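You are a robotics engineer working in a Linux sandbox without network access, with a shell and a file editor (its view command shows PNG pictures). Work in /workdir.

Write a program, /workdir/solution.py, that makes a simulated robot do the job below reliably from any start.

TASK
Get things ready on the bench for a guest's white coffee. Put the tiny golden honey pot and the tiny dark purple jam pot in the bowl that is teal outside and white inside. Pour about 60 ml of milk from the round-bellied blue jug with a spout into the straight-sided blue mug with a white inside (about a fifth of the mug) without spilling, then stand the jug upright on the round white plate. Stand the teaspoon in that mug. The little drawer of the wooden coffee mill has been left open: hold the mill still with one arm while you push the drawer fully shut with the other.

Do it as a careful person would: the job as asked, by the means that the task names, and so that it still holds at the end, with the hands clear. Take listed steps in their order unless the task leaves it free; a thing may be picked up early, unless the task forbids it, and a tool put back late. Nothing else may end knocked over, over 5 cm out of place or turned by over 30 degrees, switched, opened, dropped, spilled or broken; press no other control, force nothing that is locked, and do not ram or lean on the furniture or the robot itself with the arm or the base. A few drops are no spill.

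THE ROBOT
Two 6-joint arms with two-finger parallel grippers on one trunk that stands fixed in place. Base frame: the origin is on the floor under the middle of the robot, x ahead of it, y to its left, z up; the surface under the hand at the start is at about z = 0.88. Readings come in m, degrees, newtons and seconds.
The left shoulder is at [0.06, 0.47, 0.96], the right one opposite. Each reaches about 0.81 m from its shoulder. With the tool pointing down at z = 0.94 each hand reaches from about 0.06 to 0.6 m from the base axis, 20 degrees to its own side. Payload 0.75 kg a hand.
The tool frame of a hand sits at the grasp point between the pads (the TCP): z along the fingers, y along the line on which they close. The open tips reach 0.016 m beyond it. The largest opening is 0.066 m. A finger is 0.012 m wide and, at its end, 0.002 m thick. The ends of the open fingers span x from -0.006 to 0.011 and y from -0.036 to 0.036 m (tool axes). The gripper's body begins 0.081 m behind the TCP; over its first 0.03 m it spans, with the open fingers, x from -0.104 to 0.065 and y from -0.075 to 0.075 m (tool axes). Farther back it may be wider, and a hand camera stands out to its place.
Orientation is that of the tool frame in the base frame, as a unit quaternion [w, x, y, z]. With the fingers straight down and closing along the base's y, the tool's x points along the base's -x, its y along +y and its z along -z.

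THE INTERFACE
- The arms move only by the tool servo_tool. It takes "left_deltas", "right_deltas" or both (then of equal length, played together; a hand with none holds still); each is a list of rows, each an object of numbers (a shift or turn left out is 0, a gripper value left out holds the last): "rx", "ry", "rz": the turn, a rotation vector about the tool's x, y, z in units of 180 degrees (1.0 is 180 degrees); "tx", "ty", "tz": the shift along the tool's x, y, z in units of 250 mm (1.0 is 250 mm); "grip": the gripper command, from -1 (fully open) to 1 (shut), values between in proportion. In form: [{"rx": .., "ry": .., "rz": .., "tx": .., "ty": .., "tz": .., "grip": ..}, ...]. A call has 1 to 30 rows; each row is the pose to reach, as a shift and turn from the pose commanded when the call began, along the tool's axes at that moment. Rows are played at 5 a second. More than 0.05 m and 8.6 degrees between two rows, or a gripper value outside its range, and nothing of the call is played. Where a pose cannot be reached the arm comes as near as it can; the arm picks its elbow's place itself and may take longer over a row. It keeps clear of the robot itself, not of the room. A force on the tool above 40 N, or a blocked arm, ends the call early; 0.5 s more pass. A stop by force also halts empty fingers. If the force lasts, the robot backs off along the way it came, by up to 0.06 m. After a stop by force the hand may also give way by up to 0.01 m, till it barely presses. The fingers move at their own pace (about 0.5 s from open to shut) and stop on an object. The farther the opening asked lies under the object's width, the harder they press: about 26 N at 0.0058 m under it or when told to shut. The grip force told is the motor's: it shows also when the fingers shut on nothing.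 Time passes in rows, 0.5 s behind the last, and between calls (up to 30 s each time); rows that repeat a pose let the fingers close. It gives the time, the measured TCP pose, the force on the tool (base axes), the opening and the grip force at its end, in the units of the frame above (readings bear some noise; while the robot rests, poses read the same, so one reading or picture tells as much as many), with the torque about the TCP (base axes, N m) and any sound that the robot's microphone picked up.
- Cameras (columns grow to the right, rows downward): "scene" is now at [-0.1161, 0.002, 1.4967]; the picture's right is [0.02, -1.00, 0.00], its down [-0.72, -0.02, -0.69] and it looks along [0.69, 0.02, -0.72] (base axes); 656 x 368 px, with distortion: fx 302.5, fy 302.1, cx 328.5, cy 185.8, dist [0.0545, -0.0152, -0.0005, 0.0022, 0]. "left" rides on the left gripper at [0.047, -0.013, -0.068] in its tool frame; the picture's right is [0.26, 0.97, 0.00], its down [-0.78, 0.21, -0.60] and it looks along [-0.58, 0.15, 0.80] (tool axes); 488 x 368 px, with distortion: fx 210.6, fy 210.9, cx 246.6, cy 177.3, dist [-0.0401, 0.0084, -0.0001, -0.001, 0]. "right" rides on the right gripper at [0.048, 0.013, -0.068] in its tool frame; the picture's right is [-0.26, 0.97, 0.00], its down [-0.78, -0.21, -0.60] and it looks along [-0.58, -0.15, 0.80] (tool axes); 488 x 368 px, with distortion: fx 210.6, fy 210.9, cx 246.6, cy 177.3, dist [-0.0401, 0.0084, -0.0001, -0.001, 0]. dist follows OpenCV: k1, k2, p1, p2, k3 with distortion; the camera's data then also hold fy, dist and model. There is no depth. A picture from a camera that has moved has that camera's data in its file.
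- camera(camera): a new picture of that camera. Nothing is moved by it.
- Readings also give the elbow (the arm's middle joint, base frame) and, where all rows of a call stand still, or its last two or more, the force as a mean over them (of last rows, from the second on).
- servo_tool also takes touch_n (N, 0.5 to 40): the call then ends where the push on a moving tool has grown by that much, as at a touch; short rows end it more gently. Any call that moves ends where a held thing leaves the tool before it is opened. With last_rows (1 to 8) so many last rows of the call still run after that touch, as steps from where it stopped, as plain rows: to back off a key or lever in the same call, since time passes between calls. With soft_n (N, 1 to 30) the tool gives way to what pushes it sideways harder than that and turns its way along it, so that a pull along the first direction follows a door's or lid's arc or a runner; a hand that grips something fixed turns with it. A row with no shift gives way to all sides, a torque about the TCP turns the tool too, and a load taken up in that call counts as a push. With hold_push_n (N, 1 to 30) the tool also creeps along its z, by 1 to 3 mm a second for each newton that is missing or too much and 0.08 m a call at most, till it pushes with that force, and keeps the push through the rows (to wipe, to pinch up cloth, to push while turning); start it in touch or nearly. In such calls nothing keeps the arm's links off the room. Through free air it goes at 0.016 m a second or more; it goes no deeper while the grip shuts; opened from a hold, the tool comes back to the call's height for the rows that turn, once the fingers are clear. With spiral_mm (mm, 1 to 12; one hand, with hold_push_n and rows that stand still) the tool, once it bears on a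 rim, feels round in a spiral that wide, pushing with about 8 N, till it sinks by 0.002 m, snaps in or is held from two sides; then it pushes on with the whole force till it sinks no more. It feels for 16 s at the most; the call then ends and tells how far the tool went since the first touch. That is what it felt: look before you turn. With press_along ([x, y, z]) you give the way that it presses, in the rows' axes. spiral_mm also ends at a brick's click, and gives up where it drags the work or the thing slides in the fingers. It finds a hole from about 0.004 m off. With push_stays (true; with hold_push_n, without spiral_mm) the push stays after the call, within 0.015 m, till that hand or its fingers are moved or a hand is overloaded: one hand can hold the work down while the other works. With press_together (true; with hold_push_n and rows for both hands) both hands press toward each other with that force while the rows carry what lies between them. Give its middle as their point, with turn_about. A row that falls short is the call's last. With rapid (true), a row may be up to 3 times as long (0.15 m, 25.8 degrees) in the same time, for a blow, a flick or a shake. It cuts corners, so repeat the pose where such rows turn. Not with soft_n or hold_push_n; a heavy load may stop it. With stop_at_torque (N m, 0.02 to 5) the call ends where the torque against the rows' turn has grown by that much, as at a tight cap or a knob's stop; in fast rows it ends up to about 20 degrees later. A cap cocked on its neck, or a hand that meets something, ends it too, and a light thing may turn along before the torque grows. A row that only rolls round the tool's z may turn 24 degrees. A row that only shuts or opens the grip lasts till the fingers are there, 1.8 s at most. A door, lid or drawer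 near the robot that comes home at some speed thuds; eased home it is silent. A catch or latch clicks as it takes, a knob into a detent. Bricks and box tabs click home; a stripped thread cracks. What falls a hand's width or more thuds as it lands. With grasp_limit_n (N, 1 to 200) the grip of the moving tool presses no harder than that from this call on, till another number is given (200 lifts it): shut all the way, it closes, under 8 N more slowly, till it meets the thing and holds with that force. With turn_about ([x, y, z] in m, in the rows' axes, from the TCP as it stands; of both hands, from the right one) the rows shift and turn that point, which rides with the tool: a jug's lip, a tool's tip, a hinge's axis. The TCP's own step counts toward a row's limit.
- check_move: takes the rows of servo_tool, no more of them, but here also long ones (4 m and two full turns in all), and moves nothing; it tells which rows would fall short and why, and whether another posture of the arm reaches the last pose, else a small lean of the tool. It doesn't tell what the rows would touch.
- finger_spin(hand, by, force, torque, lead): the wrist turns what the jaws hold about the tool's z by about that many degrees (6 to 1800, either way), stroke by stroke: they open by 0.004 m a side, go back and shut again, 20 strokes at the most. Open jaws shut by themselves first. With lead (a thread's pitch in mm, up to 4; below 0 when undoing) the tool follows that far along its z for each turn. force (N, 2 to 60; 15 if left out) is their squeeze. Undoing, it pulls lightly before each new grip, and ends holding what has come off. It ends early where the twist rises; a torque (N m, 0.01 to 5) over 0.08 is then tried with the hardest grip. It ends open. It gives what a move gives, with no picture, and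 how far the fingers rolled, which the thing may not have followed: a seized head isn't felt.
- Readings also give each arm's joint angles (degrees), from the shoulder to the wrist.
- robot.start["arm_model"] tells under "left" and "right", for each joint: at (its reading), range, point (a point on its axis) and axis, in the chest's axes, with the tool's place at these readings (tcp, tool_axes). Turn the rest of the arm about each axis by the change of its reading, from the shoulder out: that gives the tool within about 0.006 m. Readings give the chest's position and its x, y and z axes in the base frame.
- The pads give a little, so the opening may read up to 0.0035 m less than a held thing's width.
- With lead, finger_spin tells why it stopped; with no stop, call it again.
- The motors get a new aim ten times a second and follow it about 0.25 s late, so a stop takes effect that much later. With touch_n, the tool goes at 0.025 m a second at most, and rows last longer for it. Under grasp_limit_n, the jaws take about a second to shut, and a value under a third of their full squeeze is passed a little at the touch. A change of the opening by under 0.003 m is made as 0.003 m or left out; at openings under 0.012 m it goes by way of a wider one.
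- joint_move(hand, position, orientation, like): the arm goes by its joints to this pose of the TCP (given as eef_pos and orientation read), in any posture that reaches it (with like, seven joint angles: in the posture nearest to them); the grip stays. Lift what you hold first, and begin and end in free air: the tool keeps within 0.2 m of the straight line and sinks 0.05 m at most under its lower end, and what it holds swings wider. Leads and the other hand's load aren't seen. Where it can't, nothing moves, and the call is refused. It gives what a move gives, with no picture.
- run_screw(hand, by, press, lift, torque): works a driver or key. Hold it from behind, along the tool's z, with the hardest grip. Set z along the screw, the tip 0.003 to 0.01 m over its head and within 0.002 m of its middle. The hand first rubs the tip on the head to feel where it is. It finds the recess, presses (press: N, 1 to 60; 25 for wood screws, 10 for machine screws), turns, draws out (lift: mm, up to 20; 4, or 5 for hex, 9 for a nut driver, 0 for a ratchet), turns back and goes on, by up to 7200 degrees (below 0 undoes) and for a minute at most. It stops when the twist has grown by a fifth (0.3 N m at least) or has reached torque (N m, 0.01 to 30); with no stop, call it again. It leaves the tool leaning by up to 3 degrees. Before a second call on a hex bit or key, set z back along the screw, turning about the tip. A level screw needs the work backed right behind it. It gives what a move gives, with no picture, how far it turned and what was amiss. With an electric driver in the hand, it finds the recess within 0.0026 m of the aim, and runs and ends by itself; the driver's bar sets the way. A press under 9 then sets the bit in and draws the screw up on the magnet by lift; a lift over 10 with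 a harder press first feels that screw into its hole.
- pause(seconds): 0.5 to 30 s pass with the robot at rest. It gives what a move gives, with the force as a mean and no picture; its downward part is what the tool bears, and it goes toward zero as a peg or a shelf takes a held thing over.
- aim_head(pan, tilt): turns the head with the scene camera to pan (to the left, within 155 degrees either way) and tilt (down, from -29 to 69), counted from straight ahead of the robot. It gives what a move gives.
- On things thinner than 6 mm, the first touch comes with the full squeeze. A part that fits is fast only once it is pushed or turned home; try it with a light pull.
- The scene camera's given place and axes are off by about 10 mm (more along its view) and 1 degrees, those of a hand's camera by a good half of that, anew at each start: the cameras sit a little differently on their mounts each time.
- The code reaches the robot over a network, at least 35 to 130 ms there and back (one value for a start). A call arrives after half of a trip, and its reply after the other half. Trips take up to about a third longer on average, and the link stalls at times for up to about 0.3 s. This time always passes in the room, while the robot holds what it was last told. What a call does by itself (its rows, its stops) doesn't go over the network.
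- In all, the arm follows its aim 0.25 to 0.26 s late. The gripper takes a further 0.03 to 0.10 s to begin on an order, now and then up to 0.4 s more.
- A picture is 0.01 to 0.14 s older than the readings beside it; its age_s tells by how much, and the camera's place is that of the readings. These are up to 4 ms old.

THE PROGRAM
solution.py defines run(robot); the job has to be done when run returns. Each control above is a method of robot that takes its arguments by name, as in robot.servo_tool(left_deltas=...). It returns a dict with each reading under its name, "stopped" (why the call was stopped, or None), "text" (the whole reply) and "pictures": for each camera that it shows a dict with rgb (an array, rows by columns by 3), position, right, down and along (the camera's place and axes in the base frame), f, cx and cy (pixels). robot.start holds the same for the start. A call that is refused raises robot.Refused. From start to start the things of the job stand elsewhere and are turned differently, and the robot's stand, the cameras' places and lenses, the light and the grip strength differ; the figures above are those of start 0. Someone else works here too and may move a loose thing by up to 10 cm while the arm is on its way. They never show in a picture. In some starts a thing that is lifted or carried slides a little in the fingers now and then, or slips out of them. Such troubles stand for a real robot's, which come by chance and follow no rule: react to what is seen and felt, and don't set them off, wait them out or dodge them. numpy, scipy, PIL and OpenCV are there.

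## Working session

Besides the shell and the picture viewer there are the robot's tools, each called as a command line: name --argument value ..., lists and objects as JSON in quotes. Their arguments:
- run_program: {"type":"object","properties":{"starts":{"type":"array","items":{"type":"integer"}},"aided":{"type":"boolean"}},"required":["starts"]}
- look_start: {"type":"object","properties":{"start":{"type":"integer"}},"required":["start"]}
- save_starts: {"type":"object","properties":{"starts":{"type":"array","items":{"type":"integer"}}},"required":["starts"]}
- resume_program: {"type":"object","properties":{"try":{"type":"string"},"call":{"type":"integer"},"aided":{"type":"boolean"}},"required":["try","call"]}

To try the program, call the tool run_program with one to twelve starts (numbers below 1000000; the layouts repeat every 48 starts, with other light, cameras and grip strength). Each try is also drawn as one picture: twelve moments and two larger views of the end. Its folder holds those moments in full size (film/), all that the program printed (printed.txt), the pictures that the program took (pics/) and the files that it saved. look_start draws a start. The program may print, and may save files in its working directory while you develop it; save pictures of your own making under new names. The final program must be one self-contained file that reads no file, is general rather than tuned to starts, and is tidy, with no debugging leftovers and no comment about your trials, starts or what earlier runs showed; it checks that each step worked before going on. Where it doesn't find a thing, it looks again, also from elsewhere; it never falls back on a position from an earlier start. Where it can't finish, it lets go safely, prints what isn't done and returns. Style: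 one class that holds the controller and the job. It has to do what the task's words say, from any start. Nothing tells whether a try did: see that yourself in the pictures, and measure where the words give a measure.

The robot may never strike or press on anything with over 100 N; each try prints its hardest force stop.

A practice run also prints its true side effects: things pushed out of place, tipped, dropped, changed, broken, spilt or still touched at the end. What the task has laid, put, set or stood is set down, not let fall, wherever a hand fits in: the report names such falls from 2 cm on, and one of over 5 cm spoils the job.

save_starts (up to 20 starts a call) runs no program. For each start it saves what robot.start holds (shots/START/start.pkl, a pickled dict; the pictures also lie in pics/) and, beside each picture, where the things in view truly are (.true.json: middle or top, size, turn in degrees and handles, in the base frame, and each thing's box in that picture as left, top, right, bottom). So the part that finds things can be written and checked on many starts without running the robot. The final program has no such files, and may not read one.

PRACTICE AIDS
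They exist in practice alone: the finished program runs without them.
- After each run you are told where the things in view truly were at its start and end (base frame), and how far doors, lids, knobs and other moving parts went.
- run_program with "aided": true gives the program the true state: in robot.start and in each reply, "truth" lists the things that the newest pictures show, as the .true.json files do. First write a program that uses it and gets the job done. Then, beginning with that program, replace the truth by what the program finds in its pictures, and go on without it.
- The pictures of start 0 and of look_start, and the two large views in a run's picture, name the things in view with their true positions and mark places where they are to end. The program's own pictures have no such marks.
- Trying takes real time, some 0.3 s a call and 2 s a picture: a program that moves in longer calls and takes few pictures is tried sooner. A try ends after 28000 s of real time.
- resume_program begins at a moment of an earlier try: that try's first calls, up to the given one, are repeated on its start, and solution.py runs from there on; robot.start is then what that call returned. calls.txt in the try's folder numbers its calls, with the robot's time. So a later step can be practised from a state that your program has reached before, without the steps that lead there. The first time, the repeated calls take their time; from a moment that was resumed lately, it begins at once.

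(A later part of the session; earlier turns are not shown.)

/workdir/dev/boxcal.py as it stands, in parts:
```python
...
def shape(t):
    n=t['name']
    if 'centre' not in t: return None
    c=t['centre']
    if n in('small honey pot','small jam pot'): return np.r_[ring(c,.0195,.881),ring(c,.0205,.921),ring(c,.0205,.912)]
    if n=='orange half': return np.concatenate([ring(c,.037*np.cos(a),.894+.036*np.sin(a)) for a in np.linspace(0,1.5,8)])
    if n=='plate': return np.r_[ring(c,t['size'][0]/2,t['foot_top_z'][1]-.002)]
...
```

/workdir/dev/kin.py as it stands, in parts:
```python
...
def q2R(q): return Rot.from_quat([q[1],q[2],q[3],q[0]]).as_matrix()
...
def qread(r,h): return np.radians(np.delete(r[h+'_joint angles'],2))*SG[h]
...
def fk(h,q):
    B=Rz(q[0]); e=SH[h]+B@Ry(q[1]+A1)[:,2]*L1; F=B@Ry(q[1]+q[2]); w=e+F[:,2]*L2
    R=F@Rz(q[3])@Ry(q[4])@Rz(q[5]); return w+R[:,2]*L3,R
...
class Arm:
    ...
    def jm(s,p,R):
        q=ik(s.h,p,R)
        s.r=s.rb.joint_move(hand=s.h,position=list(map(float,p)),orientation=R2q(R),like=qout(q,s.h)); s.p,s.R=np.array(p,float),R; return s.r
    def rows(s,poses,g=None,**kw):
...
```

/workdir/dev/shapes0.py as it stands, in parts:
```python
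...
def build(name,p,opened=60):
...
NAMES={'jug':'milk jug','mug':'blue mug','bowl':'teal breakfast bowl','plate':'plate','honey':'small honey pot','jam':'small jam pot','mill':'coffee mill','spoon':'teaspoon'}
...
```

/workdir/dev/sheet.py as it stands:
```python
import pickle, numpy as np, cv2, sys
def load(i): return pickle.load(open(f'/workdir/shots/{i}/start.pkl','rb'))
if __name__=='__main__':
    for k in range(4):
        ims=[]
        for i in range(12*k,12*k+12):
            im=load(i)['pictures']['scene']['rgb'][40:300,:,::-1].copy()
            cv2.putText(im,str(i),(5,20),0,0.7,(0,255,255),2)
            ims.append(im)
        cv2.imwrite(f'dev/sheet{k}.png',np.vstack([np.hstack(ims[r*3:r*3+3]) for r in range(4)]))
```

View /workdir/dev/v.png

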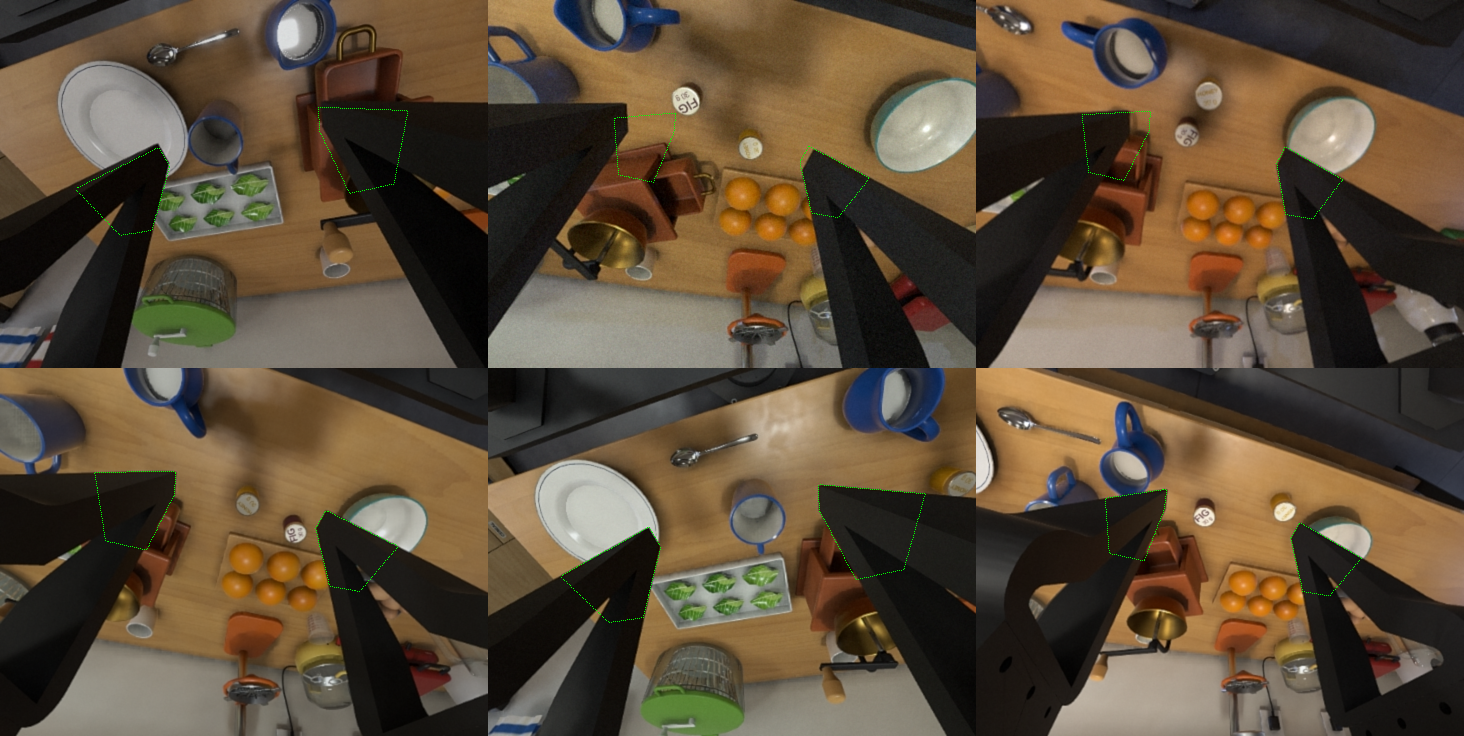

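```bash
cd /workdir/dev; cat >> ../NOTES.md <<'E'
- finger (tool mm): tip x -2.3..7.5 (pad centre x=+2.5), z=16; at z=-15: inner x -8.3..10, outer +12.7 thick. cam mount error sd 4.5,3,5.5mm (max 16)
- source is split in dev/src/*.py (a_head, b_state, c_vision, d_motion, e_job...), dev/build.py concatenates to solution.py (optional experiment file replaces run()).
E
python3 - <<'E'
import pickle,numpy as np,kin
from kin import *
from scipy.optimize import least_squares
D=[(s[0],s[1]) for run in ['006_start37','006_start13'] for s in pickle.load(open(f'/workdir/runs/{run}/log.pkl','rb'))[1] if s[0]]
def f(p):
    kin.L1,kin.A1,kin.L2,kin.L3=p
    return np.concatenate([fk(h,qread(r,h))[0]-r[h+'_eef_pos'] for h,r in D])
s=least_squares(f,[.3059,.1967,.3,.2]); print(s.x,np.degrees(s.x[1]),s.fun.std())
for h in('left','right'):
  C=[]
  for run in ['006_start37','006_start13']:
    C=[q2R(s[1][h+'_orientation']).T@(s[3]['pictures'][h]['position']-s[1][h+'_eef_pos']) for s in pickle.load(open(f'/workdir/runs/{run}/log.pkl','rb'))[1] if s[0]==h]
    print(h,np.mean(C,0).round(4),np.std(C,0).round(4))
E
mkdir -p src; cat > src/a_head.py <<'E'
"""Get the bench ready for a guest's white coffee with a two-armed robot.

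Every thing of the job is a small 3-D model. Its outline is fitted to the pictures, and one
Kalman filter holds the things' poses together with the errors of the cameras and the arms.
Grasps and paths are chosen by inverse kinematics and a clearance check on those models.
Lengths are in metres and angles in radians unless a name or a comment says otherwise.
"""
from itertools import product
from types import SimpleNamespace as Record

import cv2
import numpy as np
from scipy.sparse.csgraph import dijkstra
from scipy.spatial.transform import Rotation

MM = 0.001
DEG = np.pi / 180
BENCH = 0.88
HANDS = ("left", "right")

# The arms. Joint angles are kept in the right arm's sense of turning.
SHOULDER = {"left": np.array([0.06, 0.47, 0.96]), "right": np.array([0.06, -0.47, 0.96])}
SENSE = {"left": np.array([-1, 1, 1, -1, 1, -1]), "right": np.ones(6)}
UPPER_ARM, ELBOW_SET, FOREARM, HAND = 0.30585, 11.23 * DEG, 0.3, 0.2
JOINT_LOW = np.array([-170, -100, 18, -168, 12, -171]) * DEG
JOINT_HIGH = np.array([170, 67, 172, 168, 123, 171]) * DEG
OPEN = 0.066
PAD = np.array([0.0025, 0.0, 0.0])
CAMERA_MOUNT = {"left": np.array([0.047, -0.013, -0.068]), "right": np.array([0.048, 0.013, -0.068])}

# Balls (x, y, z, radius in mm, tool frame) that cover a finger from its pad, and the hand.
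FINGER_BALLS = np.array([[2.5, 1, 11, 5], [2.5, 3, 1, 7], [2, 6, -14, 10], [2, 10, -34, 15],
                         [0, 13, -60, 22]]) * MM
HAND_BALLS = np.array([[0, y, -103, 27] for y in (-52, -26, 0, 26, 52)]
                      + [[47, 0, -76, 26], [42, 0, -102, 24], [-82, 0, -108, 30], [-45, 0, -110, 22],
                         [0, 0, -140, 38], [0, 0, -172, 36], [0, 0, -200, 42]]) * MM

# Outer radius over height (mm) of the round things.
JUG_WALL = [(25, 0), (30, 8), (33.4, 20), (36.7, 33), (36.5, 46), (33.2, 60), (30.6, 70),
            (28.8, 80), (29.6, 90), (30.6, 100)]
JUG_LIP = np.array([-0.039, 0.0, 0.1])
MUG_RADIUS, MUG_FLOOR, MUG_RIM = 0.035, 0.006, 0.088
HOPPER_RADIUS, HOPPER_RIM = 0.053, 0.165
DRAWER_FRONT = 0.058
MILK_ML = 60


class Trouble(Exception):
    """A step cannot go on as it was planned."""


def ramp(x, zero, one):
    return np.clip((x - zero) / (one - zero), 0, 1)


def shift(x=0.0, y=0.0, z=0.0):
    """Pose (or array of poses) that only shifts."""
    x, y, z = np.broadcast_arrays(x, y, z)
    pose = np.tile(np.eye(4), x.shape + (1, 1))
    pose[..., 0, 3], pose[..., 1, 3], pose[..., 2, 3] = x, y, z
    return pose


def turn(axis, angle):
    """Pose (or array of poses) that only turns, about "x", "y" or "z"."""
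    i, j = {"x": (1, 2), "y": (2, 0), "z": (0, 1)}[axis]
    pose = np.tile(np.eye(4), np.shape(angle) + (1, 1))
    pose[..., i, i] = pose[..., j, j] = np.cos(angle)
    pose[..., j, i] = np.sin(angle)
    pose[..., i, j] = -np.sin(angle)
    return pose


def nudge(vector):
    """Pose from a shift and a rotation vector."""
    pose = np.eye(4)
    pose[:3, :3] = cv2.Rodrigues(np.array(vector[3:6], float))[0]
    pose[:3, 3] = vector[:3]
    return pose


def pointing(heading, lean, roll=0.0):
    """Tool that leans from straight down toward a heading; it closes level at roll 0 and pi."""
    return turn("z", heading) @ turn("y", np.pi - np.asarray(lean)) @ turn("z", roll)


def moved(pose, points):
    return points @ np.swapaxes(pose[..., :3, :3], -1, -2) + pose[..., None, :3, 3]


def heading_of(pose):
    return np.arctan2(pose[..., 1, 0] - pose[..., 0, 1], pose[..., 0, 0] + pose[..., 1, 1])


def apart(a, b):
    """Distance and angle between poses."""
    cosine = (np.einsum("...ij,...ij->...", a[..., :3, :3], b[..., :3, :3]) - 1) / 2
    return np.linalg.norm(a[..., :3, 3] - b[..., :3, 3], axis=-1), np.arccos(np.clip(cosine, -1, 1))


def grid(*axes):
    """All combinations of the axes' values, as one flat array for each axis."""
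    return np.array(list(product(*axes)), float).T


def ring(radius, z, count=32):
    angle = np.arange(count) * 2 * np.pi / count
    return np.c_[radius * np.cos(angle), radius * np.sin(angle), np.full(count, z)]


def lathe(colour, rings):
    return [(colour, np.r_[low, high]) for low, high in zip(rings, rings[1:])]


def block(colour, xs, ys, zs):
    return [(colour, np.array(list(product(xs, ys, zs)), float))]


def tube(colour, path, radius):
    ball = np.r_[ring(0.7, -0.7, 8), ring(1, 0, 8), ring(0.7, 0.7, 8), [[0, 0, 1], [0, 0, -1]]]
    return lathe(colour, [ball * radius + point for point in path])


def thing_models():
    """The things of the job, in mm, with their feet at z = 0.

    pieces: convex, coloured point sets in drawing order ("any" hides and has no colour).
    solids: upright rounded boxes (x, y, half x, half y, rounding, bottom, top) to keep clear of.
    blob: colour, height and radius of the patch by which the thing is first spotted.
    turns: how many headings to try; a handle, the spoon's bowl and the crank point along x.
    """
    def rings(wall):
        return [ring(*point) for point in wall]

    def pot(colour):
        return Record(
            pieces=lathe(colour, rings([(18.1, 1), (19.6, 32)]))
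            + lathe("any", rings([(20.5, 32), (20.5, 40.5)])) + [("white", ring(19.3, 41))],
            solids=[(0, 0, 0, 0, 21, 0, 41)], blob=("white", 41, 19), turns=1)

    jug = rings(JUG_WALL)
    for points in jug:
        side = np.arctan2(points[:, 1], -points[:, 0])
        points[:, 0] -= 8.5 * np.exp(-(side / 0.33) ** 2) * ramp(points[:, 2], 70, 100) ** 2
    jug_handle = [(26, 0, 87), (52, 0, 89), (68, 0, 79), (71.4, 0, 62), (59.4, 0, 41.5), (35.5, 0, 24)]
    mug_handle = [(38, 0, 73), (60, 0, 72), (68.3, 0, 64), (69, 0, 36.5), (61, 0, 25), (40, 0, 18)]
    drawer_handle = [(-20, -60, 50), (-20, -80, 50), (-13, -88, 50), (13, -88, 50), (20, -80, 50),
                     (20, -60, 50)]
    models = {
        "plate": Record(
            pieces=[("white", ring(110.2, 18, 48))],
            solids=[(0, 0, 0, 0, 110, 0, 22)], blob=("white", 18, 110), turns=1),
        "bowl": Record(
            pieces=lathe("teal", rings([(30, 0), (49, 12), (59, 28), (66.7, 45), (72, 62)]))
            + [("white", ring(69.5, 62))],
            solids=[(0, 0, 0, 0, 73, 0, 63)], blob=("white", 62, 70), turns=1),
        "mill": Record(
            pieces=block("wood", (-74, 74), (-74, 74), (0, 10))
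            + block("wood", (-59.3, 59.3), (-59.3, 59.3), (10, 99))
            + block("wood", (-66.5, 66.5), (-66.5, 66.5), (99, 108.3))
            + lathe("gold", rings([(16, 112), (42.7, 129), (53.5, 165)]))
            + tube("any", [(0, 60, 110), (0, 60, 180), (0, 0, 188), (0, 0, 198), (85, 0, 198)], 7)
            + tube("any", [(85, 0, 210), (85, 0, 238)], 13),
            solids=[(0, 0, 75, 75, 0, 0, 11), (0, 0, 60, 60, 0, 0, 99), (0, 0, 67, 67, 0, 99, 109),
                    (0, 60, 0, 0, 7, 109, 190), (0, 30, 0, 30, 7, 178, 194), (0, 0, 0, 0, 9, 109, 206),
                    (42, 0, 42, 0, 8, 191, 205), (85, 0, 0, 0, 14, 200, 255),
                    (0, 0, 0, 0, 54, 125, 165)],
            blob=("wood", 60, 80), turns=24),
        "drawer": Record(
            pieces=block("wood", (-43.9, 43.9), (-57.5, 0), (21.7, 72.3))
            + tube("gold", drawer_handle, 4),
            solids=[(0, -29, 44, 29, 0, 21, 73), (0, -75, 21, 14, 4, 45, 55)], blob=None, turns=1),
        "mug": Record(
            pieces=tube("blue", mug_handle, (4.6, 5.5, 4.6))
            + lathe("blue", rings([(34, 0), (37.6, 6), (38.6, 87.5)])) + [("white", ring(35.2, 87.5))],
            solids=[(0, 0, 0, 0, 39, 0, 88), (55, 0, 15, 0, 6, 14, 78)],
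            blob=("white", 88, 35), turns=24),
        "jug": Record(
            pieces=tube("blue", jug_handle, (3.8, 6.5, 3.8)) + lathe("blue", jug)
            + [("any", ring(25, 100))],
            solids=[(0, 0, 0, 0, 37, 0, 64), (-4, 0, 4, 0, 31, 64, 100), (50, 0, 19, 0, 7, 20, 94)],
            blob=("blue", 55, 45), turns=24),
        "honey": pot("gold"),
        "jam": pot("purple"),
        "spoon": Record(
            pieces=[("steel", np.array([[-116.4, -4.4, 3], [-116.4, 4.4, 3], [-22, -2.1, 13], [-22, 2.1, 13]])),
                    ("steel", ring(1, 10.4) * (22.7, 14, 1))],
            solids=[(-46, 0, 58, 0, 13, 0, 14)], blob=("steel", 10, 16), turns=48),
    }
    for model in models.values():
        model.pieces = [(colour, points * MM) for colour, points in model.pieces]
        model.solids = np.array(model.solids) * MM
    return models


E
cat > src/b_state.py <<'E'
class CoffeeJob:
    """The controller and the job."""

    def __init__(self, robot):
        self.robot = robot
        self.now = robot.start
        self.random = np.random.default_rng(0)
        self.things = thing_models()
        self.clutter = None
        self.bench_colour = {}
        self.last_view = {}
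        self.command = {}
        self.opening = {hand: OPEN for hand in HANDS}
        self.heading = {hand: np.zeros(6, int) for hand in HANDS}
        self.trim = {hand: np.zeros((3, 6)) for hand in HANDS}

        def spread(shift_mm, turn_deg):
            return np.r_[np.broadcast_to(shift_mm, 3) * MM, np.broadcast_to(turn_deg, 3) * DEG]

        blocks = {"scene": spread((6, 6, 12), 0.8)}
        for hand in HANDS:
            blocks[hand] = spread((4.5, 4.5, 7), 0.5)
            blocks[hand + " base"] = spread(2.5, 0.5)
            blocks[hand + " joints"] = np.array([0.8, 0.7, 0.8, 2.5, 1.8, 1.5]) * DEG
        for name, thing in self.things.items():
            blocks[name] = spread(1, 1)
            thing.pose, thing.holder = None, None
        self.slot = {name: np.arange(6 * i, 6 * i + 6) for i, name in enumerate(blocks)}
        self.state = np.zeros(6 * len(blocks))
        self.covariance = np.diag(np.concatenate(list(blocks.values())) ** 2)

    # ------------------------------------------------------------------ kinematics and state

    def joints(self, hand):
        return np.delete(self.now[hand + "_joint angles"], 2) * DEG * SENSE[hand]

    def width(self, hand):
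        return self.now[hand + "_width"]

    @staticmethod
    def links(base, q):
        """Elbow frame and tool pose of an arm that stands on a base pose."""
        elbow = base @ turn("z", q[..., 0]) @ turn("y", q[..., 1] + ELBOW_SET) @ shift(z=UPPER_ARM)
        elbow = elbow @ turn("y", q[..., 2] - ELBOW_SET)
        wrist = elbow @ shift(z=FOREARM) @ turn("z", q[..., 3]) @ turn("y", q[..., 4])
        return elbow, wrist @ turn("z", q[..., 5]) @ shift(z=HAND)

    def read_tool(self, hand, q):
        """Tool pose as the robot itself reckons it."""
        return self.links(shift(*SHOULDER[hand]), q)[1]

    def base(self, hand):
        return shift(*SHOULDER[hand]) @ nudge(self.state[self.slot[hand + " base"]])

    def tool(self, hand, q=None):
        """True tool pose at the joint readings q, by the calibration so far."""
        q = self.joints(hand) if q is None else q
        return self.links(self.base(hand), q + self.state[self.slot[hand + " joints"]])[1]

    def solve(self, hand, poses):
        """Joint readings that give true tool poses; NaN where the arm doesn't reach."""
        local = np.linalg.inv(self.base(hand)) @ poses
        x, y, z = np.moveaxis((local @ shift(z=-HAND))[..., :3, 3], -1, 0)
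        square = x * x + y * y + z * z
        bend = np.arccos(np.clip((square - UPPER_ARM ** 2 - FOREARM ** 2) / (2 * UPPER_ARM * FOREARM), -1, 1))
        lift = np.arctan2(np.hypot(x, y), z) - np.arctan2(FOREARM * np.sin(bend), UPPER_ARM + FOREARM * np.cos(bend))
        waist = np.arctan2(y, x)
        wrist = turn("y", -lift - bend) @ turn("z", -waist) @ local
        q = np.stack([waist, lift - ELBOW_SET, bend + ELBOW_SET,
                      np.arctan2(wrist[..., 1, 2], wrist[..., 0, 2]),
                      np.arccos(np.clip(wrist[..., 2, 2], -1, 1)),
                      np.arctan2(wrist[..., 2, 1], -wrist[..., 2, 0])], -1)
        q = q - self.state[self.slot[hand + " joints"]]
        return np.where(((q > JOINT_LOW) & (q < JOINT_HIGH)).all(-1, keepdims=True), q, np.nan)

    def known(self):
        return [name for name, thing in self.things.items() if thing.pose is not None]

    def own_pose(self, name):
        """A thing's pose in the frame of what holds it: the room, a hand or the mill."""
        return self.things[name].pose @ nudge(self.state[self.slot[name]])

    def pose(self, name):
        holder = self.things[name].holder
        if holder is None:
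            return self.own_pose(name)
        return (self.tool(holder) if holder in HANDS else self.pose(holder)) @ self.own_pose(name)

    def held(self, hand):
        return next((name for name in self.known() if self.things[name].holder == hand), None)

    def assume(self, name, pose, shift_mm, turn_deg, holder=None):
        """Start a thing's estimate anew, with these spreads along and about its own axes."""
        self.things[name].pose, self.things[name].holder = pose, holder
        slot = self.slot[name]
        self.state[slot] = self.covariance[slot] = self.covariance[:, slot] = 0
        self.loosen(name, shift_mm, turn_deg)

    def loosen(self, name, shift_mm, turn_deg):
        spread = np.r_[np.broadcast_to(shift_mm, 3) * MM, np.broadcast_to(turn_deg, 3) * DEG]
        self.covariance[self.slot[name], self.slot[name]] += spread ** 2 + 1e-12

    def sensitivity(self, pose_of, names):
        """How a pose shifts and turns in the room with the named blocks of the state."""
        back = np.linalg.inv(pose_of())
        result = np.zeros((6, len(self.state)))
        for i in np.concatenate([self.slot[name] for name in names]):
            self.state[i] += 1e-6
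            step = pose_of() @ back
            self.state[i] -= 1e-6
            result[:, i] = np.r_[step[:3, 3], step[2, 1], step[0, 2], step[1, 0]] / 1e-6
        return result

    def blocks_of(self, name):
        """The blocks of the state on which the pose of a camera or a thing depends."""
        holder = name if name in HANDS else self.things[name].holder if name in self.things else None
        if holder in HANDS:
            return [name, holder + " base", holder + " joints"]
        return [name] if holder is None else [name, holder]

E
cat > src/c_vision.py <<'E'
    # ------------------------------------------------------------------ pictures

    def colour_maps(self, camera, rgb):
        """How much each pixel is of each colour, judged against the colour of the bench."""
        logs = np.log(cv2.GaussianBlur(rgb.astype(np.float32), (0, 0), 0.7) + 4)
        tone = np.dstack([logs[..., 0] - logs[..., 1], logs[..., 2] - logs[..., 1], logs[..., 1]])
        bench = self.bench_colour.get(camera, np.array([0.33, -0.54, 4.7]))
        some = tone[::4, ::4].reshape(-1, 3)
        for window in (1,) if camera in self.bench_colour else (2, 1.5, 1):
            alike = (np.abs(some - bench) < (0.07 * window, 0.13 * window, 0.7)).all(1)
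            if alike.mean() > 0.05:
                bench = np.median(some[alike], 0)
        self.bench_colour.setdefault(camera, bench)
        red, blue, light = cv2.split(tone - bench.astype(np.float32))
        maps = {"blue": ramp(blue - np.clip(-1.6 * red, 0, 0.55), 0.08, 0.22) * ramp(red, 0.2, 0.08),
                "teal": ramp(red, -0.33, -0.45) * ramp(blue, 0.75, 0.6) * ramp(blue, 0, 0.15),
                "gold": ramp(blue + 0.7 * np.maximum(red, 0), -0.12, -0.32) * ramp(red, -0.3, -0.15)}
        maps["white"] = (ramp(blue, 0.16, 0.3) * ramp(red, -0.05, -0.15) * ramp(light, -1.0, -0.6)
                         * (1 - maps["blue"]) * (1 - maps["teal"]))
        maps["wood"] = ramp(red, 0.1, 0.2) * (1 - maps["gold"])
        maps["purple"] = maps["wood"] * ramp(blue, -0.25, 0) * ramp(light, -0.6, -0.9)
        maps["dark"] = ramp(light, -0.6, -1.1) * ramp(red, 0.3, 0.15) * ramp(blue, 0.85, 0.7)
        maps["bench"] = ramp(np.abs(red + 0.5 * blue), 0.14, 0.07) * ramp(np.abs(blue - 0.05), 0.33, 0.2)
        small = cv2.medianBlur(np.ascontiguousarray(rgb[::2, ::2]), 11 if camera == "scene" else 41)
        odd = logs - np.log(cv2.resize(small, rgb.shape[1::-1]).astype(np.float32) + 4)
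        odd = np.hypot(2.5 * np.maximum(odd[..., 2] - odd[..., 0], 0), np.maximum(np.abs(odd[..., 1]) - 0.2, 0))
        maps["steel"] = np.maximum(ramp(odd, 0.2, 0.55), 1 - maps["bench"])
        return maps

    def view(self, camera, picture=None):
        """Take a picture and prepare it for fitting."""
        if picture is None:
            picture = self.robot.camera(camera=camera)["pictures"][camera]
        given = np.eye(4)
        given[:3] = np.array([picture[key] for key in ("right", "down", "along", "position")]).T
        given[:3, :3] = Rotation.from_matrix(given[:3, :3]).as_matrix()
        if camera in HANDS:
            q = self.joints(camera)
            given = np.linalg.inv(self.read_tool(camera, q)) @ given
            travel = min(1.0, np.abs(q - self.last_view.get(camera, q)).max() / (20 * DEG) + 0.2)
            self.loosen(camera + " base", 0.7 * travel, 0.1 * travel)
            self.last_view[camera] = q
        rgb = picture["rgb"]
        view = Record(camera=camera, given=given, lens=picture, size=rgb.shape[:2],
                      maps=self.colour_maps(camera, rgb),
                      shade=np.sqrt(cv2.GaussianBlur(rgb.astype(np.float32), (0, 0), 0.6) + 2) / 4)
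        self.aim(view)
        return view

    def camera_pose(self, view):
        pose = view.given @ nudge(self.state[self.slot[view.camera]])
        return self.tool(view.camera) @ pose if view.camera in HANDS else pose

    def aim(self, view):
        """Bring a view's camera pose up to date with the calibration."""
        view.pose = self.camera_pose(view)
        view.back = np.linalg.inv(view.pose)

    @staticmethod
    def project(view, points):
        x, y, z = moved(view.back, points).T
        x, y = x / np.maximum(z, 0.01), y / np.maximum(z, 0.01)
        lens = view.lens
        k1, k2, p1, p2 = lens.get("dist", np.zeros(4))[:4]
        square = np.minimum(x * x + y * y, 3)
        gain = 1 + k1 * square + k2 * square ** 2 + 2 * (p1 * y + p2 * x)
        return np.c_[lens["cx"] + lens["f"] * (x * gain + p2 * square),
                     lens["cy"] + lens.get("fy", lens["f"]) * (y * gain + p1 * square)]

    @staticmethod
    def sample(image, pixels):
        pixels = pixels.astype(np.float32)
        return cv2.remap(image, pixels[..., 0], pixels[..., 1], cv2.INTER_LINEAR)

    def hulls(self, view, name, pose, pieces=None):
        """The picture outlines of a thing's convex pieces."""
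        result = []
        for colour, points in self.things[name].pieces if pieces is None else pieces:
            points = moved(pose, points)
            if colour != "any" and moved(view.back, points)[:, 2].min() < 0.012:
                colour = "any"
            pixels = self.project(view, points)
            corners = cv2.convexHull(pixels.astype(np.float32), returnPoints=False)[:, 0]
            pixels = pixels[corners]
            if (pixels.max(0) > 0).all() and (pixels.min(0) < view.size[::-1]).all():
                if moved(view.back, points)[:, 2].max() > 0.02:
                    result.append(Record(name=name, colour=colour, points=points[corners], pixels=pixels))
        return result

    def finger_hulls(self, view, side):
        """The outlines of a finger in its own hand's camera: the tip, and the rest as a screen."""
        tip = [[-2.3, 0, 16], [7.5, 0, 16], [7.5, 1, 16], [-2.3, 1, 16]]
        middle = [[-8.3, 0, -15], [10, 0, -15], [14.4, 12.7, -15], [-8, 12.7, -15]]
        root = [[-18, -1, -55], [16, -1, -55], [27, 32, -55], [-18, 32, -55]]
        pieces = [(colour, (np.array(points) * MM + (0, self.width(view.camera) / 2, 0)) * (1, side, 1))
                  for colour, points in (("dark", tip + middle), ("any", middle + root))]
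        return self.hulls(view, "fingers", self.tool(view.camera), pieces)

    @staticmethod
    def paint(hulls, size, origin=0.0, scale=1.0):
        labels = np.full(size, -1, np.int16)
        for i, hull in enumerate(hulls):
            cv2.fillConvexPoly(labels, np.int32((hull.pixels - origin) * scale * 8), i, shift=3)
        return labels

    def screen(self, view, fingers=True):
        """The pixels that the robot's own parts may hide."""
        hidden = np.zeros(view.size, np.uint8)
        for hand in HANDS:
            if hand != view.camera:
                centres, radii = self.arm_balls(hand, self.joints(hand), self.width(hand))
                depths = moved(view.back, centres)[:, 2]
                for pixel, depth, radius in zip(self.project(view, centres), depths, radii):
                    if depth > 0.04:
                        cv2.circle(hidden, tuple(map(int, pixel)), int(view.lens["f"] * (1.15 * radius + 0.003) / depth), 1, -1)
            elif fingers:
                own = self.paint(self.finger_hulls(view, 1) + self.finger_hulls(view, -1), view.size)
                hidden |= cv2.dilate(np.uint8(own >= 0), np.ones((9, 9)))
        return hidden > 0

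    def range_to(self, view, name, pose):
        """A thing's distance from the camera, for the order of drawing; flat things go first."""
        if name == "drawer":
            pose = pose @ shift(y=-0.05)
        far = np.linalg.norm(pose[:2, 3] - view.pose[:2, 3])
        under = {"plate": 1.0, "bowl": 0.06, "spoon": 0.05}.get(name, 0.0)
        return -1.0 if self.things[name].holder in HANDS else far + under

    def scenery(self, view, names):
        """The outlines of these things from far to near, each with its range."""
        hulls = []
        for name in names:
            pose = self.pose(name)
            for hull in self.hulls(view, name, pose):
                hull.range = self.range_to(view, name, pose)
                hulls.append(hull)
        return sorted(hulls, key=lambda hull: -hull.range)

    def ranges(self, view, names):
        """For each pixel, the range of the nearest of these things."""
        hulls = self.scenery(view, names)
        return np.array([hull.range for hull in hulls] + [9.0], np.float32)[self.paint(hulls, view.size)]

    def match(self, view, hulls, reach, hidden):
        """Slide outlines over the picture: the best shift, its score and the share in sight."""
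        if not any(hull.colour != "any" for hull in hulls):
            return np.zeros(2), 0.0, 0.0
        pixels = np.concatenate([hull.pixels for hull in hulls if hull.colour != "any"])
        low, high = np.maximum(pixels.min(0), -150), np.minimum(pixels.max(0), np.add(view.size[::-1], 150))
        area = sum(cv2.contourArea(hull.pixels.astype(np.float32)) for hull in hulls) if hulls[0].name == "spoon" else np.prod(high - low)
        scale = min(1.0, 30 / np.sqrt(area + 1))
        origin, size, pad = low - 5 / scale, np.int32((high - low) * scale + 11), int(reach * scale) + 1
        colours = np.array([hull.colour for hull in hulls] + ["none"])[self.paint(hulls, size[::-1], origin, scale)]
        window = np.c_[np.eye(2) * scale, pad - origin * scale]

        def cut(image):
            return cv2.warpAffine(image, window, tuple(size + 2 * pad))

        def total(image, mask):
            return cv2.matchTemplate(image, np.float32(mask), cv2.TM_CCORR)

        clear = cut(np.uint8(~hidden)).astype(np.float32)
        score, weights = 0.0, 1e-6
        for colour in sorted(set(np.unique(colours)) - {"any", "none"}):
            inside = colours == colour
            around = (cv2.dilate(np.uint8(inside), np.ones((7, 7))) > 0) & ~inside & (colours != "any")
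            amount = cut(view.maps[colour]) * clear
            weight = inside.sum() ** 0.25
            score += weight * (total(amount, inside) / (total(clear, inside) + 0.05 * inside.sum())
                               - (total(amount, around) + 0.03 * around.sum()) / (total(clear, around) + 0.06 * around.sum() + 1e-3))
            weights += weight
        if np.ndim(score) == 0:
            return np.zeros(2), 0.0, 0.0
        best = np.unravel_index(np.argmax(score), score.shape)
        body = (colours != "none") & (colours != "any")
        return (np.array(best[::-1]) - pad) / scale, 1.1 * score[best] / weights, total(clear, body)[best] / body.sum()

    def outline(self, view, hulls, hidden):
        """Points along the visible colour borders: hull, place in the room, pixel and normal."""
        labels = self.paint(hulls, view.size)
        colours = np.unique([hull.colour for hull in hulls] + ["none"], return_inverse=True)[1]
        rows = [np.zeros((0, 8))]
        for i, hull in enumerate(hulls):
            if hull.colour == "any":
                continue
            sides = np.roll(hull.pixels, -1, 0) - hull.pixels
            lengths = np.hypot(*sides.T) + 1e-9
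            marks = np.r_[0, np.cumsum(lengths)]
            along = np.arange(1.5, marks[-1], 3.0)
            side = np.searchsorted(marks, along) - 1
            share = ((along - marks[side]) / lengths[side])[:, None]
            pixels = hull.pixels[side] + sides[side] * share
            normals = sides[side][:, ::-1] * (1, -1) / lengths[side, None]
            points = hull.points[side] * (1 - share) + np.roll(hull.points, -1, 0)[side] * share
            found = np.c_[np.full(len(side), i), points, pixels, normals]
            found = found[((pixels > 4) & (pixels < np.add(view.size[::-1], -5))).all(1)]
            inner, outer = (tuple(np.int32(found[:, 4:6] + found[:, 6:] * step + 0.5).T[::-1]) for step in (-1, 1.6))
            rows.append(found[(colours[labels[inner]] == colours[i]) & (colours[labels[outer]] != colours[i])
                              & (labels[outer] < i) & ~hidden[outer]])
        rows = np.concatenate(rows)
        return rows[:, 0].astype(int), rows[:, 1:4], rows[:, 4:6], rows[:, 6:]

    def edges(self, view, colours, pixels, normals, reach):
        """Along each normal, the nearby edge where the colour ends, and the trust in it."""
        steps = np.arange(-reach - 3, reach + 3.1, 0.5)
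        lines = pixels[:, None] + normals[:, None] * steps[:, None]
        shade = sum(self.sample(view.shade, lines + side * normals[:, None, ::-1] * (1, -1)) for side in (-1, 0, 1)) / 3
        slope = np.linalg.norm(shade[:, 8:-4] - shade[:, 4:-8], axis=2)
        amount = np.zeros(lines.shape[:2])
        for colour in np.unique(colours):
            amount[colours == colour] = self.sample(view.maps[colour], lines[colours == colour])
        sums = np.cumsum(amount, 1)
        drop = (sums[:, 5:-7] - sums[:, :-12] - sums[:, 12:] + sums[:, 7:-5]) / 5
        steps, rows = steps[6:-6], np.arange(len(pixels))
        merit = np.minimum(slope, 1.5) * np.clip(drop + 0.15, 0, 0.7) * np.exp(-0.8 * (steps / reach) ** 2)
        best = np.clip(merit.argmax(1), 1, len(steps) - 2)
        for _ in range(2):
            best = np.clip(best + np.argmax([slope[rows, best + k] for k in (-1, 0, 1)], 0) - 1, 1, len(steps) - 2)
        before, peak, after = (slope[rows, best + k] for k in (-1, 0, 1))
        offset = steps[best] + 0.25 * np.clip((before - after) / np.minimum(before - 2 * peak + after, -1e-6), -1, 1)
        return pixels + normals * offset[:, None], ramp(peak, 0.15, 0.5) * ramp(drop[rows, best], 0.02, 0.35)

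    def slopes(self, view, names, points, normals):
        """How far points of things move along their picture normals with each entry of the state."""
        here = self.project(view, points)
        push = np.stack([((self.project(view, points + step * 1e-5) - here) * normals).sum(1) for step in np.eye(3)], 1) / 1e-5
        push = np.c_[push, np.cross(points, push)]
        result = -push @ self.sensitivity(lambda: self.camera_pose(view), self.blocks_of(view.camera))
        for name in np.unique(names):
            if name == "fingers":
                own = self.sensitivity(lambda: self.tool(view.camera), self.blocks_of(view.camera))
            else:
                own = self.sensitivity(lambda: self.pose(name), self.blocks_of(name))
            result[names == name] += push[names == name] @ own
        return result

    def correct(self, view, prior, slopes, misses, weights, tolerance):
        """Robust Kalman step from the prior state; gives the new covariance and what is still missed."""
        misses = misses + slopes @ (self.state - prior)
        step = self.state - prior
        for width in (4, 2, 1.3, 1, 1):
            trust = weights / (1 + ((misses - slopes @ step) / (tolerance * width)) ** 2)
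            gain = np.eye(len(prior)) + self.covariance @ (slopes.T @ (slopes * trust[:, None]))
            step = np.linalg.solve(gain, self.covariance @ (slopes.T @ (trust * misses)))
        self.state = prior + step
        self.aim(view)
        return np.linalg.solve(gain, self.covariance), misses - slopes @ step

    def spot(self, view, names):
        """Match things near where they are expected: their marks in the picture, and those that are gone."""
        hidden = self.screen(view, fingers="fingers" not in names)
        ranges = self.ranges(view, self.known())
        marks, gone = [], []
        for name in names:
            if name == "fingers":
                groups = [(self.finger_hulls(view, side), hidden) for side in (1, -1)]
            else:
                hulls = self.scenery(view, ["mill", "drawer"] if name == "mill" else [name])
                groups = [(hulls, hidden | (ranges < min(hull.range for hull in hulls) - 1e-4))] if hulls else []
            for hulls, covered in groups:
                if not hulls:
                    continue
                point = np.mean([hull.points.mean(0) for hull in hulls[:1 if name == "fingers" else None]], 0)
                slopes = self.slopes(view, np.array([name] * 2), np.array([point] * 2), np.eye(2))
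                reach = np.clip(3 * np.sqrt(np.diag(slopes @ self.covariance @ slopes.T).max()) + 3, 5, 50)
                step, score, share = self.match(view, hulls, reach, covered)
                if share > 0.3 and score > 0.38:
                    size = np.ptp(np.concatenate([hull.pixels for hull in hulls]), axis=0).min()
                    marks.append(Record(name=name, slopes=slopes, step=step, spread=(1.5 + 0.03 * min(size, 150)) / share))
                elif share > 0.6:
                    gone.append(name)
                self.debug("spot", view, name, step.round(), round(score, 2), round(share, 2), round(reach))
        return marks, gone

    def register(self, view, names=None):
        """Fit the expected things to a view and update the state; notes which were seen or are gone."""
        names = [name for name in self.known() if name != "drawer"] if names is None else names
        prior = self.state.copy()
        marks, view.gone = self.spot(view, names)
        view.seen = {}
        if not marks:
            return view
        spread = np.repeat([mark.spread for mark in marks], 2)
        self.correct(view, prior, np.concatenate([mark.slopes for mark in marks]),
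                     np.concatenate([mark.step for mark in marks]), spread ** -2, 2 * spread)
        spotted = [mark.name for mark in marks]
        spotted += ["drawer"] * ("mill" in spotted)
        hidden = self.screen(view, fingers="fingers" not in names)
        covariance = None
        for reach in (8, 4, 3):
            if "fingers" in names:
                hulls = self.finger_hulls(view, 1) + self.finger_hulls(view, -1)
            else:
                hulls = self.scenery(view, [name for name in self.known() if name not in view.gone])
            for hull in hulls:
                hull.colour = hull.colour if hull.name in spotted else "any"
            index, points, pixels, normals = self.outline(view, hulls, hidden)
            if len(index) < 8:
                break
            owners, colours = (np.array([getattr(hull, key) for hull in hulls])[index] for key in ("name", "colour"))
            found, trust = self.edges(view, colours, pixels, normals, reach)
            noise = np.hypot(0.4, 0.4 * MM * view.lens["f"] / moved(view.back, points)[:, 2])
            _, group, counts = np.unique(owners, return_inverse=True, return_counts=True)
            weights = trust * np.minimum(0.5, 14 / counts[group]) / noise ** 2
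            covariance, left = self.correct(view, prior, self.slopes(view, owners, points, normals),
                                            ((found - self.project(view, points)) * normals).sum(1),
                                            weights, noise * (0.5 + reach / 4))
            fits = (trust > 0.2) & (np.abs(left) < 2 * noise + 0.5)
            view.seen = {str(name): fits[owners == name].mean() for name in np.unique(owners)
                         if fits[owners == name].sum() >= 6}
        if covariance is None:
            self.state = prior
        else:
            self.covariance = (covariance + covariance.T) / 2
        self.debug("register", view)
        return view

    def search(self, view, name, near=None):
        """Look for a thing standing anywhere on the bench, or near a place; tells whether it was found."""
        thing = self.things[name]
        parts = ["mill", "drawer"] if name == "mill" else [name]
        others = [other for other in self.known() if other not in parts]
        colour, height, radius = thing.blob
        xs, ys = np.arange(0.1, 0.76, 0.005), np.arange(-0.7, 0.7, 0.005)
        places = np.c_[grid(xs, ys).T, np.full(len(xs) * len(ys), BENCH + height * MM)]
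        hidden, ranges = self.screen(view), self.ranges(view, others)
        pixels = self.project(view, places).reshape(len(xs), len(ys), 2)
        amount = self.sample(view.maps[colour] * ~hidden, pixels)
        blobs = cv2.GaussianBlur(amount, (0, 0), radius / 9) - cv2.GaussianBlur(amount, (0, 0), radius / 4)
        if name == "spoon":
            blobs *= cv2.GaussianBlur(self.sample(view.maps["bench"], pixels), (0, 0), 7) ** 2
        peaks = ((blobs >= cv2.dilate(blobs, np.ones((7, 7)))) & (blobs > 0.02)).ravel()
        places, strength = places[peaks], blobs.ravel()[peaks]
        free = self.distance(places * (1, 1, 0) + (0, 0, BENCH + 0.012), others, room=False) > 0.008
        if near is not None:
            free &= np.linalg.norm(places[:, :2] - near[:2], axis=1) < 0.22
        drawer = self.own_pose("drawer") if "drawer" in self.known() else shift(y=-0.06)

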